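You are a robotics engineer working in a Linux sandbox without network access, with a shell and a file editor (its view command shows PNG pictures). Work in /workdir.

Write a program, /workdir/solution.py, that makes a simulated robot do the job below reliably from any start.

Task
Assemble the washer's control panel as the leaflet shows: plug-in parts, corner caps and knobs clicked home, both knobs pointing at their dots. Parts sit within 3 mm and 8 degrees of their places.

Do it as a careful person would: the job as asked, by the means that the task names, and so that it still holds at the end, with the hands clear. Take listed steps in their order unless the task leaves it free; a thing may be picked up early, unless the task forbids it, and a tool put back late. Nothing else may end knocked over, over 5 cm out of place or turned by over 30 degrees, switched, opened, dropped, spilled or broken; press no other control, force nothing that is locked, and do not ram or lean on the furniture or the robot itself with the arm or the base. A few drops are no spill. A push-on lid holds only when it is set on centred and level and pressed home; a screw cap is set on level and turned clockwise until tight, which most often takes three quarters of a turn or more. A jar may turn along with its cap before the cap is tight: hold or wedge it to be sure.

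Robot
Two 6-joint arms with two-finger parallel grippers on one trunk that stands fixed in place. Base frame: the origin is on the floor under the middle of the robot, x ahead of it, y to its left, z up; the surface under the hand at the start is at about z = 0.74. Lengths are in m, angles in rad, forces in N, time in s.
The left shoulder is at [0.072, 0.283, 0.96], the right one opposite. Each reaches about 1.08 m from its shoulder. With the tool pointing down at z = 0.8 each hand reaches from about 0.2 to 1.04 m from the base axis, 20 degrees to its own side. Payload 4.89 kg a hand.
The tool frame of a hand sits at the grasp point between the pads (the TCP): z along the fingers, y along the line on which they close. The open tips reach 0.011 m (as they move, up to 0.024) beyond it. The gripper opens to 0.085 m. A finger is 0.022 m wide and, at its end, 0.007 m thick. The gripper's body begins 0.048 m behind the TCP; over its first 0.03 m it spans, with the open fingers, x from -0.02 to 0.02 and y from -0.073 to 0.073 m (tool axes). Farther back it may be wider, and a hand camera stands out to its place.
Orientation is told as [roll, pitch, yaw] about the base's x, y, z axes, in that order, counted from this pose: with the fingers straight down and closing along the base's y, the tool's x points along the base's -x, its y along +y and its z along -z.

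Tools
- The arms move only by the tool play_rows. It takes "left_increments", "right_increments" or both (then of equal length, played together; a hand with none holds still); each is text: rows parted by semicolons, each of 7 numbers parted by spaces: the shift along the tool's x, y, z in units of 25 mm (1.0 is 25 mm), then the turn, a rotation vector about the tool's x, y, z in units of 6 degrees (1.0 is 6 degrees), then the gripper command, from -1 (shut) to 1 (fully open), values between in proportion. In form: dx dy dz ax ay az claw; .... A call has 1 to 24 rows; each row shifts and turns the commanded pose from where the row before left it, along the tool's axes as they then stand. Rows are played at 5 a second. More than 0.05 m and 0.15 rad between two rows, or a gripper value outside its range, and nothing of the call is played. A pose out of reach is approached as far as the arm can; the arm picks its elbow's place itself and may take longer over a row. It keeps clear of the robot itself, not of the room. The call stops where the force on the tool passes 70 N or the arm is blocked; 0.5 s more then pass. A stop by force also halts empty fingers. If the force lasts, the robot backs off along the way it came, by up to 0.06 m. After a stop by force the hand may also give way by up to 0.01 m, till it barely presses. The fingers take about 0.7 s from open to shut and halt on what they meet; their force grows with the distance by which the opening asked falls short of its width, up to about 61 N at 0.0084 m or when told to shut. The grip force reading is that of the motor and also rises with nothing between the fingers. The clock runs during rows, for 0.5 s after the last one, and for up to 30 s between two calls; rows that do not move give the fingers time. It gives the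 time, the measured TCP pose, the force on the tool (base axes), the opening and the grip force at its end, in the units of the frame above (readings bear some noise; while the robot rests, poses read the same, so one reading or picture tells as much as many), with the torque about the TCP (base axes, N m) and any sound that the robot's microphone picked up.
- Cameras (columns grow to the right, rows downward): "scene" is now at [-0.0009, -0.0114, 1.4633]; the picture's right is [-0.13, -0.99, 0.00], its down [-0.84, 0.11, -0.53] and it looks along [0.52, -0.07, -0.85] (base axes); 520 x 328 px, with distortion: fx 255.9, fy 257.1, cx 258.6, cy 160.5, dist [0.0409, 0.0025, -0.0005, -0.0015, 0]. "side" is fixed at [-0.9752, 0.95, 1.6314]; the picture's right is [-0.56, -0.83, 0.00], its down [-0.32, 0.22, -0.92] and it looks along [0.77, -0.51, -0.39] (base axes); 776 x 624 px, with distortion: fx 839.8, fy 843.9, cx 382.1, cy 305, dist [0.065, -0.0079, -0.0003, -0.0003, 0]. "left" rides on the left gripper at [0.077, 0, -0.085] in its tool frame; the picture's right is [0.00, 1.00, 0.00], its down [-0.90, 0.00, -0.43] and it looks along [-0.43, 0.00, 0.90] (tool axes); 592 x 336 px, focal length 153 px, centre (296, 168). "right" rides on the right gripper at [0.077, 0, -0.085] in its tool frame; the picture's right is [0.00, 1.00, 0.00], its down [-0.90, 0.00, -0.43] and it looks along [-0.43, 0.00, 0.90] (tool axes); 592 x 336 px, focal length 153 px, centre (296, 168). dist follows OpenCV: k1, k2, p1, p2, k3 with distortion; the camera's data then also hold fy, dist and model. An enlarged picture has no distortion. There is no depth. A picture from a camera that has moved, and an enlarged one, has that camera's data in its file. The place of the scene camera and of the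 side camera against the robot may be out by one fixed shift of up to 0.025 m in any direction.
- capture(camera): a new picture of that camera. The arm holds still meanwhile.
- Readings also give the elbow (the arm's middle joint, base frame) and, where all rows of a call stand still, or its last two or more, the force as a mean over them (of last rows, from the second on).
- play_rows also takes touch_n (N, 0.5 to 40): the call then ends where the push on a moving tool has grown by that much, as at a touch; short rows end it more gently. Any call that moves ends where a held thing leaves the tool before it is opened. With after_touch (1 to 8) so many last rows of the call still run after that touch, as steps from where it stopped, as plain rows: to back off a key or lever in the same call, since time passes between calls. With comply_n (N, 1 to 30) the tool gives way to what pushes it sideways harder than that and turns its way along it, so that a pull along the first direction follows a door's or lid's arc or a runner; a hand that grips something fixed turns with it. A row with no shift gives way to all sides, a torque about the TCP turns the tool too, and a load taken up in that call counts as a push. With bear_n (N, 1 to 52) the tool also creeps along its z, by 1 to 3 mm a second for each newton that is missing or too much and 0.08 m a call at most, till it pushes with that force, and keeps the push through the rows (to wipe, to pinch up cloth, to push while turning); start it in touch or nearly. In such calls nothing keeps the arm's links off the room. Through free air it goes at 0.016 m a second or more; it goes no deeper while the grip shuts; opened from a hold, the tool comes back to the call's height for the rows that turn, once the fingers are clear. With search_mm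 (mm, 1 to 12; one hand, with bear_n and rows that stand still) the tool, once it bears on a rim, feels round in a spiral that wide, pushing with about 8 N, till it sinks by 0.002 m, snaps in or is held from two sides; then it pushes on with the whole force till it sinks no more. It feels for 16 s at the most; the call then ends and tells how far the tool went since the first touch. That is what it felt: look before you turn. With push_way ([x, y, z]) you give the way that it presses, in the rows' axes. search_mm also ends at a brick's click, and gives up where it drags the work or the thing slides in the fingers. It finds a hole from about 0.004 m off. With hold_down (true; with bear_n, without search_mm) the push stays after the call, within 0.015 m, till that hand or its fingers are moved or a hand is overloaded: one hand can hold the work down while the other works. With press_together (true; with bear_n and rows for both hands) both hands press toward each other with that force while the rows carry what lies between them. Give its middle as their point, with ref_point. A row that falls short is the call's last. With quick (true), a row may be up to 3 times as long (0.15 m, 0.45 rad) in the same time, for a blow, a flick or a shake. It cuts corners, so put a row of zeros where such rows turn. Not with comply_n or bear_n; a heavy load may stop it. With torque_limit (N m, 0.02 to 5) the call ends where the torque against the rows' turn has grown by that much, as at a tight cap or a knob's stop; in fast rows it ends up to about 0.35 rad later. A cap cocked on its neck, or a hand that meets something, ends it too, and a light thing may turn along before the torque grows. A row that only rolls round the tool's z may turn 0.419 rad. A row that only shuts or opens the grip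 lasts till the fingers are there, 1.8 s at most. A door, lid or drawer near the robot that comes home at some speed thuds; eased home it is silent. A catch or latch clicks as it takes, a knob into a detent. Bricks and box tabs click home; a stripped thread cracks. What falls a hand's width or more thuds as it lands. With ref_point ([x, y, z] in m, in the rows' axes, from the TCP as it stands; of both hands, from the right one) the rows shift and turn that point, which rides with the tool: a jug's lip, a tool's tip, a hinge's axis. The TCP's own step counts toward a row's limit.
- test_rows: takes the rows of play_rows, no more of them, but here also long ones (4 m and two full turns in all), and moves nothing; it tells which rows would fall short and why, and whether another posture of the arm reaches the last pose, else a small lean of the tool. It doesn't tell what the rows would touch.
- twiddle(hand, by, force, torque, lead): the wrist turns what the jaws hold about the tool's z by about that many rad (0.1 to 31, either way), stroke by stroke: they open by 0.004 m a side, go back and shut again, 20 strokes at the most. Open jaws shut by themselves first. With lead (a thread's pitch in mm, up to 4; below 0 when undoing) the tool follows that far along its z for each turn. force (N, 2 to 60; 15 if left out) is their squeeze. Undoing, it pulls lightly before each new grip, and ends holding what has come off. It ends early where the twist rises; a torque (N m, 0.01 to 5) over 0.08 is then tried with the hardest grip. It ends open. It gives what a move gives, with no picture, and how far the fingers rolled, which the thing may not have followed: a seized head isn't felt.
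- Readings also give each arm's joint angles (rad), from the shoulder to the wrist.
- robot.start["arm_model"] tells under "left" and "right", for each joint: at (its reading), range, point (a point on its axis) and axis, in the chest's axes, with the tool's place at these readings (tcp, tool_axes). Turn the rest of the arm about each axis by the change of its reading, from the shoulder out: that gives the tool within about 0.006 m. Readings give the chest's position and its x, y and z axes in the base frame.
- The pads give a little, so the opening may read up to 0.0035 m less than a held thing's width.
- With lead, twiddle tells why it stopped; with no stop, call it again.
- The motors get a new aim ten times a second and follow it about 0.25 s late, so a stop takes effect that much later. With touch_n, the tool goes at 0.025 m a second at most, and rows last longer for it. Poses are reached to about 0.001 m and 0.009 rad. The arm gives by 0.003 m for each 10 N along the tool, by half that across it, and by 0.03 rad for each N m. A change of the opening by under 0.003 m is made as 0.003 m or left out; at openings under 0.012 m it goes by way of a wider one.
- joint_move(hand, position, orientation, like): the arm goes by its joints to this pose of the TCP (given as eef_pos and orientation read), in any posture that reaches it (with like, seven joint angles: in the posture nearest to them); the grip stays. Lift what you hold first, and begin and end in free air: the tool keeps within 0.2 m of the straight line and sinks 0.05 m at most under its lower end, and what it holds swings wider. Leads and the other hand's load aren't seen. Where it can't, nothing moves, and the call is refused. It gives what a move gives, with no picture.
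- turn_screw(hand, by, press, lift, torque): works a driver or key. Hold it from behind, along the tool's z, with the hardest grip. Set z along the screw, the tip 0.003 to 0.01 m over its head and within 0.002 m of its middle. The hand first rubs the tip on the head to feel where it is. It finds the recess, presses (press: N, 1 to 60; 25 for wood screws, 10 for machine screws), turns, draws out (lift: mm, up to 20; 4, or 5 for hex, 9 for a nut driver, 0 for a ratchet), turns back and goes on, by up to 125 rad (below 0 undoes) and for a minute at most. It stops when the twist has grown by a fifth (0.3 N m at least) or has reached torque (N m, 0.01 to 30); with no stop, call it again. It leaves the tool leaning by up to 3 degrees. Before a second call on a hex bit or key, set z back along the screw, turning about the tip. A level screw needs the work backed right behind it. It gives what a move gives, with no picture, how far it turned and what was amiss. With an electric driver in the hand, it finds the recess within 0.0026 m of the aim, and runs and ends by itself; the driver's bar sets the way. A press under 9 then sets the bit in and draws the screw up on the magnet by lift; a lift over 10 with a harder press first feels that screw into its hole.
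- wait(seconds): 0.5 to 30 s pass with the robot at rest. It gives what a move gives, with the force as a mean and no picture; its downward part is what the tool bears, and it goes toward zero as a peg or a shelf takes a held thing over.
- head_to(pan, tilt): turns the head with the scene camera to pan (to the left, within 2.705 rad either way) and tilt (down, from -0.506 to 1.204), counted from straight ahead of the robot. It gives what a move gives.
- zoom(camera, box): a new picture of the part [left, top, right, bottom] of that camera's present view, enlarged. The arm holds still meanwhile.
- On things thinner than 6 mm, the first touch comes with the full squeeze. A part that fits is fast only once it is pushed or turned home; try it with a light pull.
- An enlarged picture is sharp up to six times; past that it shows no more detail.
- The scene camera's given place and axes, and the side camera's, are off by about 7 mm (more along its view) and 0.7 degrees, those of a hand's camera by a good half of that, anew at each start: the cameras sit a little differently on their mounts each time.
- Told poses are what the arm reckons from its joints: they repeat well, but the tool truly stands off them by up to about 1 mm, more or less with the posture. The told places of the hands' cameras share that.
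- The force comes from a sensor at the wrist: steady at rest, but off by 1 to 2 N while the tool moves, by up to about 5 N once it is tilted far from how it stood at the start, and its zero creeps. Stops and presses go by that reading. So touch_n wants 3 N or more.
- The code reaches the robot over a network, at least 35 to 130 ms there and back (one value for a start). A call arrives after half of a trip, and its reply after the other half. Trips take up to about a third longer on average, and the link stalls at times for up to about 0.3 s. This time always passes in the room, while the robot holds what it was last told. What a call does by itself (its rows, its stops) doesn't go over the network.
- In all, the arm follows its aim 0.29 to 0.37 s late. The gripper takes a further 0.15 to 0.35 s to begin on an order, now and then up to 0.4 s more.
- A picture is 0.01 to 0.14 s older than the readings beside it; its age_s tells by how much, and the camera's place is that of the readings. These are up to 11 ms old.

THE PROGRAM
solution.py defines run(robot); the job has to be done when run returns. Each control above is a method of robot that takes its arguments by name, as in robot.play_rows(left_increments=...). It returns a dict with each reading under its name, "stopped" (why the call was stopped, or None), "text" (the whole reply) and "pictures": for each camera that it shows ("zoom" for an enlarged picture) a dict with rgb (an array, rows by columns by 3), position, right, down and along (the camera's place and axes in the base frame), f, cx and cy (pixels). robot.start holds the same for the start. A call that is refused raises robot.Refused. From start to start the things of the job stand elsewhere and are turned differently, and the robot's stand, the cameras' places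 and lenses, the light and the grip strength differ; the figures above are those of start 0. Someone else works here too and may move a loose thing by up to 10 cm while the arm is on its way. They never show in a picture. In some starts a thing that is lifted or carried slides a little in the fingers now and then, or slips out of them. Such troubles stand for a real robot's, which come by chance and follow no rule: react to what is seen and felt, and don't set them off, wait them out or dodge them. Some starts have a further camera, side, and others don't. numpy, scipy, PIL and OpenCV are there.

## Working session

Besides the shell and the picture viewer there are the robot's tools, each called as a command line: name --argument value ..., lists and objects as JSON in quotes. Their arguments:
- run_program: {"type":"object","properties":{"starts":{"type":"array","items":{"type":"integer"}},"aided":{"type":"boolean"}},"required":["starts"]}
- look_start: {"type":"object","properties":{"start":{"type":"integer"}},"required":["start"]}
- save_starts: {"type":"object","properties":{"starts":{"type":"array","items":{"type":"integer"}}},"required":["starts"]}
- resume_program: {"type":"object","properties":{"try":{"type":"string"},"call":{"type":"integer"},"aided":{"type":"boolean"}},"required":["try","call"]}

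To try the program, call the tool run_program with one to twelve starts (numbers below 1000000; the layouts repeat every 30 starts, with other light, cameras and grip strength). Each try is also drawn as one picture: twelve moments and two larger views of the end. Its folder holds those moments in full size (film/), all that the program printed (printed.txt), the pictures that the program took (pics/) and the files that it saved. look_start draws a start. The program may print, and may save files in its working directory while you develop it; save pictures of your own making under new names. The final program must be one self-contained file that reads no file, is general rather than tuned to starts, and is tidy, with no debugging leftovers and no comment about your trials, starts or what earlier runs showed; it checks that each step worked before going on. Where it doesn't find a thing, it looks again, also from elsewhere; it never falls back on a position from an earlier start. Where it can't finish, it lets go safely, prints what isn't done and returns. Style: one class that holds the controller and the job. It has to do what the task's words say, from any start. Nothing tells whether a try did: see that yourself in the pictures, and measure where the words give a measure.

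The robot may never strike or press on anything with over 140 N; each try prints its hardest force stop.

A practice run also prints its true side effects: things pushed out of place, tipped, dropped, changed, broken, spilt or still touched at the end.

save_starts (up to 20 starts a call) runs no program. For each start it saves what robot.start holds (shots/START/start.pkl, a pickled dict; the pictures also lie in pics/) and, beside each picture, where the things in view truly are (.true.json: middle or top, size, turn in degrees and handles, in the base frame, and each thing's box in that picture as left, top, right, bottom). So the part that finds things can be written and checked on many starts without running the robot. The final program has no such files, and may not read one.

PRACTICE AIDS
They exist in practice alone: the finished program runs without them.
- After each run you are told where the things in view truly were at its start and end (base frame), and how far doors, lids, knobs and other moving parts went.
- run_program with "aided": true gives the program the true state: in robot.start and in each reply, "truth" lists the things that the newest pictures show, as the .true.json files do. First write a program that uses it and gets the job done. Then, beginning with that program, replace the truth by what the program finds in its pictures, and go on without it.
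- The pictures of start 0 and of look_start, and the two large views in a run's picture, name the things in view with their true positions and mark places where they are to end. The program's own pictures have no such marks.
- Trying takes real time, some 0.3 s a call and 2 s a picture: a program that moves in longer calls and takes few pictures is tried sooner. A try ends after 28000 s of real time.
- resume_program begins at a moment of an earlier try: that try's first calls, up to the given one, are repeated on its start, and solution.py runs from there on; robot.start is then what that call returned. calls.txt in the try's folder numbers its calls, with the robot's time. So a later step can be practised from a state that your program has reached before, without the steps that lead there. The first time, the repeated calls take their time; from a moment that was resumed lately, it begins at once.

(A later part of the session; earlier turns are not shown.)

```bash
cd /workdir && ls && cat build.sh && wc -l src/*
```

```text
ba0.py
blobs.pkl
build.sh
dev
devlib.py
dv.py
ex1.py
ex2.py
ex3.py
ex4.py
fallen.pkl
geo.py
geo1.pkl
geo1.py
geo2.py
geo3.py
geo4.py
he0.npy
he0L.npy
lg.sh
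mont.py
pics
pk.py
pushes.py
runs
shots
solution.py
src
src_bak1
src_bak2
src_bak3
src_bak4
start0
t1.py
t10.py
t11.py
t12.py
t13.py
t14.py
t15.py
t16.py
t17.py
t18.py
t19.py
t2.py
t3.py
t4.py
t5.py
t6.py
t7.py
t8.py
t9.py
v
#!/bin/bash
# build.sh: the final program; build.sh dev [devfile...]: with hooks and logs
cd /workdir
if [ $# -gt 0 ]; then shift; cat src/p[0-9]_*.py dev/hooks.py "$@" > solution.py
else cat src/p[0-9]_*.py | grep -v -E '^\s*log\(|#dev$' > solution.py; fi
python3 -c "import ast;ast.parse(open('/workdir/solution.py').read())" && wc -l solution.py
  119 src/p1_shapes.py
  130 src/p2_models.py
  454 src/p3_vision.py
  183 src/p4_arm.py
  292 src/p5_control.py
  509 src/p6_job.py
 1687 total
```

```bash
cd /workdir && cat src/p6_job.py
```

```text
    # ------------------------------------------------------------ finding a part

    def likeliest(self, part, blobs_seen, refuted=()):
        """The blob that is most like the part; those that were hard to get at come later."""
        def count(blob, places):
            return sum(np.linalg.norm(blob.place - place) < 0.015 for place in places)

        def doubt(blob):
            return unlikeness(blob, part) + 3 * count(blob, refuted)

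        twins = [other for other in KINDS if (other.size == part.size).all()]
        alike = [blob for blob in blobs_seen
                 if doubt(blob) < 4.5 and min(twins, key=lambda twin: unlikeness(blob, twin)) is part]
        return min(alike, key=lambda blob: doubt(blob) + min(count(blob, self.awkward), 2), default=None)

    def find_fascia(self):
        """The fascia's pose, whether it lies on the table or has come down on the board."""
        known, self.fascia = [T[:3, 3] for T in (self.fascia, self.board) if T is not None], None
        for place in known + self.lookouts() + self.lookouts(**WIDE_SEARCH):
            for height in (0.42, 0.34):
                hand = place is not None and self.overlook(place, height)
                view = hand and self.look(hand)
                found = view and max((find_plate(view, FASCIA, TABLE_Z + z) for z in (0, 0.02, 0.04)), key=SHARE)
                place = found.pose[:3, 3] if found and found.share > 0.1 else None
                log('fascia', found and round(float(found.share), 2), place)
            if place is not None:
                flat = found.share > 0.7 and place[2] < TABLE_Z + MM
                T = found.pose if flat else self.inspect(FASCIA, place + 0.01 * UP)
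                if T is not None:
                    return T
        raise RuntimeError("it was not found")

    def find(self, part):
        """The pose in which a part of this kind rests on the table, seen from close by."""
        if part is FASCIA:
            return self.find_fascia()
        refuted = []
        for places in ([], self.lookouts(), self.lookouts(**WIDE_SEARCH)):
            self.survey(places)
            for _ in range(5):
                expected = self.likeliest(part, self.loose, refuted)
                if not expected:
                    break
                hand = self.overlook(expected.place + np.r_[self.random.uniform(-0.04, 0.04, 2), 0] * bool(refuted), 0.22)
                if hand:
                    self.scan(hand)
                    near = [blob for blob in self.loose if np.linalg.norm(blob.place - expected.place) < 0.025]
                    blob = self.likeliest(part, near, refuted)
                    T = self.examine(hand, part, blob.place) if blob else None
                    if T is not None:
                        self.loose = [other for other in self.loose if other is not blob]
                        return T
                refuted.append(expected.place)
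        raise RuntimeError("it was not found")

    def examine(self, hand, part, place):
        """How the part rests at this place; None if what is there does not look like it."""
        radius = 0.02 + part.size.max() / 2
        views = [self.look(hand, place, radius)]
        fits = postures(views[0], part, place, self.models())
        log('examine', part.name, views[0].n, [(round(float(f.share), 2), np.round(f.pose[:3, 2], 1).tolist()) for f in fits[:4]])
        fits = [found for found in fits if found.share > max(0.3 if part.marks else 0.4, 0.7 * fits[0].share)]
        if not part.marks:
            return fits[0].pose if fits else None
        for found in (found for found in fits if found.pose[2, 2] > -0.5):
            view = next((view for view in views if faces(view, part, found.pose)), None)
            middle, heading = middle_of(part, found.pose), np.degrees(np.arctan2(*-found.pose[1::-1, 2]))
            if not view and self.stand_over(hand, middle, 0.2, heading + np.array([0, 25, -25]), angles=(33,)):
                view = self.look(hand, middle, radius)
                views.append(view)
            if not view and found.share > 0.7:
                return found.pose
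            again = view and relocate(view, part, found.pose, self.models())
            if view: log('  mark', view.n, round(float(again.share), 2), round(float(marked(view, part, again.pose)), 3))  #dev
            if again and again.share > 0.4 and marked(view, part, again.pose) > 0.08:
                return again.pose
        return next((found.pose for found in fits[:3] if found.pose[2, 2] < -0.5 and found.share > 0.45), None)

    def inspect(self, part, middle, portraits=None):
        """The pose of a part that may lie any way up near this middle, from views all round; or None."""
        seats = [self.board @ seat @ shift(z=z) for seat in self.vacant(part) for z in (0, part.mouth)]
        for hand in self.hands_for(middle):
            views = []
            for heading in self.random.uniform(-20, 20) + np.array([-110, 0, 110]):
                if self.stand_over(hand, middle, 0.19 + part.radius, heading + np.array([0, 20, -20, 45, -45]), (28,)):
                    views.append(self.look(hand, middle, 0.02 + part.radius))
                    views[-1].evidence = likeness(views[-1], part.paint)
            for _ in range(2 if len(views) > 1 else 0):
                guesses = [T for T in seats if np.linalg.norm(middle_of(part, T) - middle) < part.radius]
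                guesses += tumble_search(part, middle, portraits or views, views, self.random)
                found = max((fit(views, part.model, T, self.models(), FREE, (9, 5, 3)) for T in guesses), key=SHARE)
                log('inspect', part.name, views[0].n, len(views), round(float(found.share), 2), show(found.pose), np.round(middle * 1000))
                if found.share > 0.45 and apply(found.pose, part.cloud)[:, 2].min() > TABLE_Z - 4 * MM:
                    self.loose = [blob for blob in self.loose
                                  if np.linalg.norm(blob.place - middle_of(part, found.pose)) > part.radius]
                    return found.pose
        return None

    def find_fallen(self, part):
        """The pose of a part that has come to lie on or against the board or the fascia, or None."""
        thing, seat = self.face()
        for thing, plate in [(thing, self.board @ seat), (FASCIA, self.fascia)]:
            views = []
            for before in self.portraits.get(thing.paint, []) if plate is not None else []:
                self.opening[before.hand] = FULL_WIDTH
                if self.route(before.hand, plate @ before.stand):
                    self.travel(before.hand, plate @ before.stand)
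                    views.append(self.portrait(before.hand, thing, plate))
                    views[-1].evidence = novelty(before, views[-1], part.paint, thing.paint)
            middle = newcomer(views, plate, part) if len(views) > 1 else None
            T = None if middle is None else self.inspect(part, middle, views)
            if T is not None:
                return T
        return None

    # ------------------------------------------------------------ planning

    def ease(self, hand, tool, grasp, points):
        """How well a hand can stand at this pose, opened for the grasp; below zero if it cannot."""
        base = self.base[hand]
        gap = room(base, tool, hand_boxes(grasp.width + grasp.slack), points)
        if gap < grasp.margin:
            return -1.0
        stretch = max(np.linalg.norm(apply(tool, (0, 0, -HAND)) - base) - 0.85, 0.0)
        return min(gap, 7 * MM) + MM + (3 - abs(roll_of(base, tool))) * 0.2 * MM - 0.03 * stretch

    def transfer(self, part, T, options, goals):
        """The easiest way to take the part from T to one of the goals, which are given for each grasp; or None."""
        best, points = None, self.obstacles()
        for rank, hand in enumerate(self.hands_for(T[:3, 3])):
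            for grasp in options:
                held, first = inverse(grasp.tool) @ T, self.ease(hand, grasp.tool, grasp, points)
                opened = Bag(width=grasp.width, slack=SLACK - 2 * MM, margin=1.5 * MM)
                for goal, cost in goals(grasp) if first > 0 else ():
                    cost += rank * 2 * MM + grasp.cost
                    if best and 1.5 * first + 4.3 * MM - cost <= best.score:
                        continue
                    last = self.ease(hand, goal @ inverse(held), opened, points)
                    score = min(first, last) + (first + last) / 2 - cost
                    if last > 0 and (not best or score > best.score):
                        move = Bag(**vars(grasp), hand=hand, kind=part, start=T, held=held, goal=goal, score=score,
                                   seat=None, tamped=False)
                        best = move if self.route(hand, goal @ inverse(held), grasp.tool, move) else best
        return best

    def free_spots(self, part, near):
        """Clear places on the table, from which an arm can also reach the part's seat; those first that are near
        and well away from the table's edges."""
        spots = near[:2] + np.mgrid[-35:36, -35:36].reshape(2, -1).T * 0.02
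        depth = np.array([cv2.pointPolygonTest(self.ground, tuple(spot), True) for spot in spots])
        spots, depth = spots[depth > 0], depth[depth > 0]
        clear, seat = cKDTree(self.obstacles()[:, :2]).query(spots)[0], (self.board @ self.vacant(part)[0])[:2, 3]
        merit = 6 * np.minimum(clear, max(0.07, part.radius)) + 2 * np.minimum(depth, 0.08)
        chosen = []
        for i in np.argsort(np.linalg.norm(spots - near[:2], axis=1) - merit):
            reach = [np.linalg.norm([spots[i], seat] - base[:2], axis=1) for base in self.base.values()]
            if clear[i] > 0.04 and any(0.36 < spot < 0.82 and far < 0.895 for spot, far in reach) and all(
                    np.linalg.norm(spots[i] - spot) > 0.05 for spot in chosen):
                chosen.append(spots[i])
        return chosen[:12]

    def plan(self, part, T, odd=False):
        """The next move of a part: into a seat if it stands upright, else a quarter turn on the table; where neither
        can be done, or where it lies oddly, to a better place."""
        upright, points = T[2, 2] > 0.5, self.obstacles()

        def ways(style, at=T):
            return [] if odd else [grasp for grasp in grasps(part, at) if grasp.style == style]

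        def in_seat(_):
            return [(self.board @ seat @ turn, np.linalg.norm((self.board @ seat - T)[:3, 3]) / 100)
                    for seat in self.vacant(part) for turn in part.turns]

        def on_table(grasp):
            goals = [(resting(part, spin("z", heading) @ grasp.after, spot), rank * 0.3 * MM)
                     for rank, spot in enumerate(spots) for heading in range(0, 360, 30)]
            return [(goal, cost) for goal, cost in goals
                    if part is not FASCIA or clearance(goal, bounds(part.model)[None], points) > 0.01]

        def handy(goal):
            return np.linalg.norm((goal - T)[:3]) > 0.03 and any(
                self.ease(hand, grasp.tool, grasp, points) > 7 * MM
                for grasp in ways("plumb" if upright else "tipping", goal) for hand in self.base)

        move = upright and self.transfer(part, T, ways("plumb"), in_seat)
        if move:
            move.seat = inverse(self.board) @ move.goal
            return move
        spots = self.free_spots(part, middle_of(part, T))
        move = self.transfer(part, T, ways("tipping"), on_table)
        goals = [] if move else [(goal, cost) for goal, cost in on_table(Bag(after=settled(part, T))) if handy(goal)]
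        for style in ("plumb", "leaning"):
            move = move or self.transfer(part, T, ways(style), lambda _: goals)
        move = move or self.transfer(part, T, odd_grasps(part, T, points, self.base.values(), self.random), on_table)
        if not move:
            self.awkward.append(middle_of(part, T))
            if not odd:
                self.note(part, T)
            raise RuntimeError("no arm can take it from where it is")
        return move

    # ------------------------------------------------------------ picking up and putting down

    def pick(self, move):
        """Take the part, after a last look from just above it."""
        hand, part, odd = move.hand, move.kind, move.style == "odd"
        self.opening[hand] = move.width + move.slack
        above = shift(*-0.035 * move.way)
        self.travel(hand, above @ move.start @ inverse(move.held))
        view = self.look(hand, middle_of(part, move.start), 0.012 + part.radius)
        found = relocate(view, part, move.start, self.models())
        log('pick', view.n, round(float(found.share), 2), found.count, show(inverse(move.start) @ found.pose), self.now[hand + '_grip_width'])
        if found.share < (0.2 if odd else 0.27):
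            raise RuntimeError("it is no longer where it was")
        self.move(hand, above @ found.pose @ inverse(move.held))
        self.trim(hand, self.tool(hand) @ move.held, above @ found.pose)
        if self.lower(hand, 0.035, way=move.way) and not odd:
            raise RuntimeError("the fingers met something on their way down")
        log('  down', show(inverse(found.pose) @ self.tool(hand) @ move.held))
        move.held = inverse(self.tool(hand)) @ found.pose
        move.held[1, 3] -= middle_of(part, move.held)[1]
        width = self.grip(hand, 0.0)
        log('gripped', width, self.now[hand + '_grasp_force'], self.now[hand + '_contact_force'])
        if not (part.size.min() if odd else move.width) - 3.5 * MM < width < move.width + 1.5 * MM:
            raise RuntimeError("the fingers did not close on it")
        self.load = move
        if move.seat is not None:
            self.sight_load(self.look(hand, middle_of(part, found.pose), part.radius + 0.008), touching=True)

    def let_go(self, hand):
        self.load = None
        self.grip(hand, self.now[hand + "_grip_width"] + SLACK - 2 * MM)
        self.move(hand, shift(z=0.04) @ self.aim[hand])

    def put_down(self):
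        """Set what is held down at its place on the table or, if there is no way to that, where it was."""
        move, part = self.load, self.load.kind
        goal = self.haven if self.route(move.hand, self.haven @ inverse(move.held)) else move.start
        self.travel(move.hand, shift(z=0.025) @ goal @ inverse(move.held))
        touched = self.lower(move.hand, 0.08, 3.0)
        log('put', touched, show(inverse(goal) @ self.tool(move.hand) @ move.held), self.now[move.hand + '_grip_width'], self.now[move.hand + '_contact_force'])
        if not touched:
            self.haven = move.start
            raise RuntimeError("it did not meet the table")
        self.let_go(move.hand)
        self.note(part, goal)

    def note(self, part, T):
        """Remember that the part rests at T."""
        if part is FASCIA:
            self.fascia = T
        else:
            self.loose.append(Bag(place=middle_of(part, T), cloud=apply(T, part.cloud), tone=tones(PAINT[part.paint]),
                                  area=usual_area(part)))

    # ------------------------------------------------------------ seating

    def sight_board(self, view):
        """Measure the board afresh."""
        thing, seat = self.face()
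        others = self.models(but=thing) + ([(self.load.kind.model, view.tool @ self.load.held)] if self.load else [])
        T = self.board @ seat
        found = refit(view, thing.model, T, others)
        log('board', view.n, round(float(found.share), 2), found.count, show(inverse(T) @ found.pose))
        if found.share < 0.3 and found.count >= 40:
            raise RuntimeError("the board is no longer where it was")
        if found.count >= 40:
            self.board = found.pose @ inverse(seat)

    def sight_load(self, view, touching=False):
        """Measure how the part sits in the fingers. One picture cannot tell a shift across the hand from one along it:
        a touch settles its height, and in the air it is taken to slide downwards."""
        move, part = self.load, self.load.kind
        leeway = (0.003 * touching, 0.001, 0.004 * (not touching), 0.005, 0.02, 0.03 * (len(part.turns) < 12))
        slides = [shift(x * MM) for x in (0, -2, 2)] if touching else [shift(z=z * MM) for z in (0, 4, 8)]
        fits = [fit([view], part.model, view.tool @ slide @ move.held, self.models(), leeway, (14, 8, 4, 3),
                    view.tool[:3, :3]) for slide in slides]
        found = max(fits, key=lambda each: each.share / (0.85 if each is fits[0] else 1))
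        log('load', view.n, [round(float(f.share), 2) for f in fits], found.count, show(pose((inverse(view.tool) @ found.pose - move.held)[:3, 3], turn_of(inverse(view.tool) @ found.pose @ inverse(move.held)))))
        if found.share < 0.25:
            raise RuntimeError("it has turned in the fingers")
        move.held = inverse(view.tool) @ found.pose

    def over_seat(self, height=0.0):
        return shift(z=height) @ self.board @ self.latest.seat

    def height(self):
        """How far the held part is above its seat."""
        return (self.tool(self.load.hand) @ self.load.held - self.over_seat())[2, 3]

    def sight_both(self, touching=False):
        """Measure the held part and the board in one picture; gives the part's pose."""
        move = self.load
        view = self.look(move.hand, self.over_seat(self.height() / 2)[:3, 3], move.kind.radius + 0.02)
        self.sight_load(view, touching)
        if move.kind is not FASCIA:
            self.sight_board(view)
        log('off', show(inverse(self.over_seat()) @ view.tool @ move.held))
        return view.tool @ move.held

    def push(self, force, stride=2 * MM):
        """Press the part down; says whether it has gone home."""
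        hand = self.load.hand
        self.lower(hand, max(self.height(), 0.0) + 0.005 + force * 0.6 * MM, force, stride)
        log('  push', force, show(inverse(self.over_seat()) @ self.tool(hand) @ self.load.held), self.now[hand + '_contact_force'], self.now[hand + '_grip_width'])
        return self.clicked or (not self.load.kind.clicks and self.height() < 1.5 * MM)

    def enter(self):
        """Line the part up by sight and press it into the mouth of its seat; where it stands on the rim, look again
        or feel for the opening. Says whether it is in."""
        move = self.load
        hand, part, hover = move.hand, move.kind, move.kind.mouth + 0.005
        for last in (False, False, True):
            self.move(hand, self.over_seat(hover) @ inverse(move.held))
            for _ in range(4):
                if self.trim(hand, self.sight_both(), self.over_seat(hover)):
                    break
            if self.push(4) or (part.clicks and self.height() < 3 * MM):
                return True
            rim = max(self.height() - 0.5 * MM, part.mouth - 2.5 * MM)
            if self.push(12) or self.push(20) or self.height() < rim:
                return True
            if self.height() > part.mouth + 0.008:
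                return False
            move.held = shift(z=self.height() - part.mouth) @ move.held
            miss = np.linalg.norm((self.sight_both(touching=True) - self.over_seat())[:2, 3])
            if last or miss < 1.2 * MM:
                self.play(hand, [self.aim[hand]] * 2, bear_n=12, search_mm=3)
                log('  search', [l for l in self.now['text'].split('\n') if l.startswith('the ')], self.now[hand + '_contact_force'], show(inverse(self.over_seat()) @ self.tool(hand) @ move.held))
                if self.clicked or self.push(20) or self.height() < part.mouth - 0.8 * MM:
                    return True
        return False

    def insert(self):
        """Bring the part over its seat and press it home. The fascia hides the board, so it waits aside at first."""
        move = self.load
        hand, part = move.hand, move.kind
        over = self.over_seat(max(self.cruise - self.over_seat()[2, 3], part.mouth + 0.02)) @ inverse(move.held)
        aside = [shift(x) @ over for x in (-0.12, 0.12) if part is FASCIA]
        self.travel(hand, next((T for T in aside if self.route(hand, T)), over))
        self.sight_load(self.look(hand, middle_of(part, self.tool(hand) @ move.held), part.radius + 0.008))
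        self.sight_board(self.look(hand, self.over_seat()[:3, 3], max(part.radius, 0.07)))
        if aside:
            self.move(hand, self.over_seat(self.height()) @ inverse(move.held))
        if not self.enter():
            raise RuntimeError("it would not go in")
        if part is KNOB:
            self.point()
        elif part.clicks and not self.clicked and not self.push(30):
            self.push(40, 4 * MM)
        self.let_go(hand)
        if part.clicks and not self.clicked:
            self.tamp()
        self.confirm()

    def point(self):
        """Turn the knob on its shaft until its mark stays at the dot with the fingers open. It cannot be turned once
        it has clicked, and a hard push would roll it between the fingers, so it is left loose."""
        move, height = self.load, max(self.height(), 0.0)
        for _ in range(5):
            self.load = None
            self.grip(move.hand, move.width + SLACK)
            view = self.look(move.hand, self.over_seat(0.01)[:3, 3], KNOB.radius + 0.02)
            self.sight_board(view)
            found = pointing(view, self.over_seat(height), self.models())
            error = np.clip(turn_of(inverse(self.over_seat()) @ found.pose)[2], -0.5, 0.5)
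            log('point', view.n, round(float(found.share), 2), show(inverse(self.over_seat()) @ found.pose))
            if self.clicked or (found.share > 0.4 and abs(error) < np.radians(2.5)):
                return
            if found.share <= 0.4:
                break
            self.grip(move.hand, 0.0)
            self.move(move.hand, found.pose @ pose(turn=-error * UP) @ inverse(found.pose) @ self.aim[move.hand])
        raise RuntimeError("it does not point at its dot")

    def tamp(self):
        """Press the part of the latest move, which stands in the mouth of its seat, home with the shut fingertips."""
        move, self.latest.tamped = self.latest, True
        hand, part = move.hand, move.kind
        tool = self.over_seat() @ inverse(move.held)
        tool[:3, 3] = self.over_seat(part.size[2] + tip_reach(0.0))[:3, 3]
        self.travel(hand, shift(z=part.mouth + 0.015) @ tool)
        self.grip(hand, 0.0)
        self.lower(hand, part.mouth + 0.02, 8)
        if part.clicks:
            self.lower(hand, part.mouth + 0.025, 40, 4 * MM)
        log('tamp', self.clicked, (self.tool(hand) - tool)[2, 3], self.now[hand + '_contact_force'])
        self.move(hand, shift(z=0.04) @ tool)

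    def confirm(self):
        """Take new portraits, and see in them that the part of the latest move sits home unless it was heard to."""
        part, seat = self.latest.kind, self.latest.seat
        thing, face = (FASCIA, seat) if part is FASCIA else self.face()
        views = self.portray(thing, self.board @ face)
        if not views:
            raise RuntimeError("its seat could not be seen")
        board = views[-1].plate @ inverse(face)
        found = seating(views, part, board @ seat, self.models(but=thing) + [(thing.model, board @ face)] * (part is not thing))
        _, above, turned = offset(part, found.pose, board @ seat)
        log('seen', views[0].n, len(views), show(inverse(self.board) @ board), round(float(found.share), 2), show(inverse(board @ seat) @ found.pose))
        if not self.clicked and (found.share < 0.45 or above > (1.5 if part.clicks else 2.5) * MM or turned > 6):
            raise RuntimeError("it does not sit right")
        self.board, self.portraits[thing.paint] = board, views
        self.seated.append(Bag(kind=part, seat=seat))

    # ------------------------------------------------------------ the job

    def prepare(self):
        self.find_board()
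        self.find_leaflet()
        for hand in ("right", "left"):
            self.calibrate(hand)
            log(hand, 'board', show(self.board), 'mount', show(self.mount[hand]))
        self.survey(self.lookouts())
        known = [apply(T, thing.cloud) for thing, T in self.scene() if thing is not LEAFLET]
        known += [blob.place for blob in self.loose
                  if any(unlikeness(blob, part) < 1.6 for part in KINDS if part.paint not in ("black", "grey"))]
        self.ground = cv2.convexHull(np.float32(np.vstack(known)[:, :2]))
        log('fascia', self.fascia is not None and show(self.fascia), 'leaflet', self.leaflet is not None and show(self.leaflet))
        for thing, T in ((FASCIA, self.fascia), (BOARD, self.board)):
            if T is not None:
                self.portraits[thing.paint] = self.portray(thing, T)

    def advance(self, part, T, odd=False):
        """Bring the part that lies at T a move nearer to its seat."""
        move = self.plan(part, T, odd)
        self.latest, self.clicked = move, False
        log('PLAN', part.name, move.style, move.hand, show(T), '->', show(move.goal), 'score %.1f' % (move.score * 1000), 'w %.1f +%.1f' % (move.width * 1000, move.slack * 1000))
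        if move.seat is None or abs(T[2, 3] - TABLE_Z) < 3 * MM or self.haven is None:
            self.haven = move.goal if move.seat is None else T
        self.pick(move)
        if move.seat is None:
            self.put_down()
        else:
            self.insert()

    def recover(self, part, stubborn):
        """After a setback: put back what is held, and see where the board and the part are now. A part that lies on
        the board or the fascia is taken off, and so is a stubborn one from its place on the table."""
        hand, move = self.active, self.latest
        place = np.r_[self.tool(hand)[:2, 3], TABLE_Z]
        if self.load:
            self.put_down()
        elif self.opening[hand] == 0:
            self.let_go(hand)
        self.find_board()
        self.survey([place])
        T = self.find_fascia() if part is FASCIA else self.find_fallen(part)
        blob = T is None and stubborn and self.likeliest(part, self.loose)
        if blob:
            T = self.inspect(part, blob.place)
        if T is None:
            return
        if move and move.kind is part and move.seat is not None and not move.tamped:
            aside, above, turned = offset(part, T, self.over_seat())
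            if aside < 1.5 * MM and above < part.mouth + 1.5 * MM and turned < 6:
                self.tamp()
                return self.confirm()
        self.advance(part, T, odd=part is not FASCIA)

    def do_step(self, step):
        """Seat all parts of one step; one that keeps giving trouble waits for the others. Says whether all sit."""
        efforts, upset = {part.name: 0 for part in step}, None
        while any(self.vacant(part) for part in step) and max(efforts.values()) < 24 and self.bumps < 6:
            part = upset or min((part for part in step if self.vacant(part)), key=lambda part: efforts[part.name] // 7)
            efforts[part.name], seated = efforts[part.name] + 1, len(self.seated)
            try:
                if upset:
                    self.recover(part, stubborn=efforts[part.name] > 4)
                else:
                    self.advance(part, self.find(part))
                upset = None
            except (RuntimeError, self.robot.Refused) as trouble:
                log('TROUBLE', part.name, trouble)
                print(f"{part.name}: {trouble}")
                efforts[part.name], upset = efforts[part.name] + 3 * ("not found" in str(trouble)), part
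            if len(self.seated) > seated:
                efforts[part.name] = 0
        return not any(self.vacant(part) for part in step)

    def build(self):
        self.prepare()
        for step in STEPS:
            if not self.do_step(step):
                break

    def withdraw(self):
        """Set down what is still held and take both hands clear."""
        if self.load:
            hand = self.load.hand
            self.lower(hand, 0.3, 3.0)
            self.let_go(hand)
        for hand in self.base:
            self.park(hand)

    def assemble(self):
        for stage in (self.build, self.withdraw):
            try:
                stage()
            except (RuntimeError, self.robot.Refused) as trouble:
                log('STOP', trouble)
                print(f"Stopped: {trouble}")
        missing = [part.name for part in KINDS for _ in self.vacant(part)]
        print("Not done: " + ", ".join(missing) if missing else "The panel is assembled.")


def run(robot):
    PanelAssembler(robot).assemble()
```

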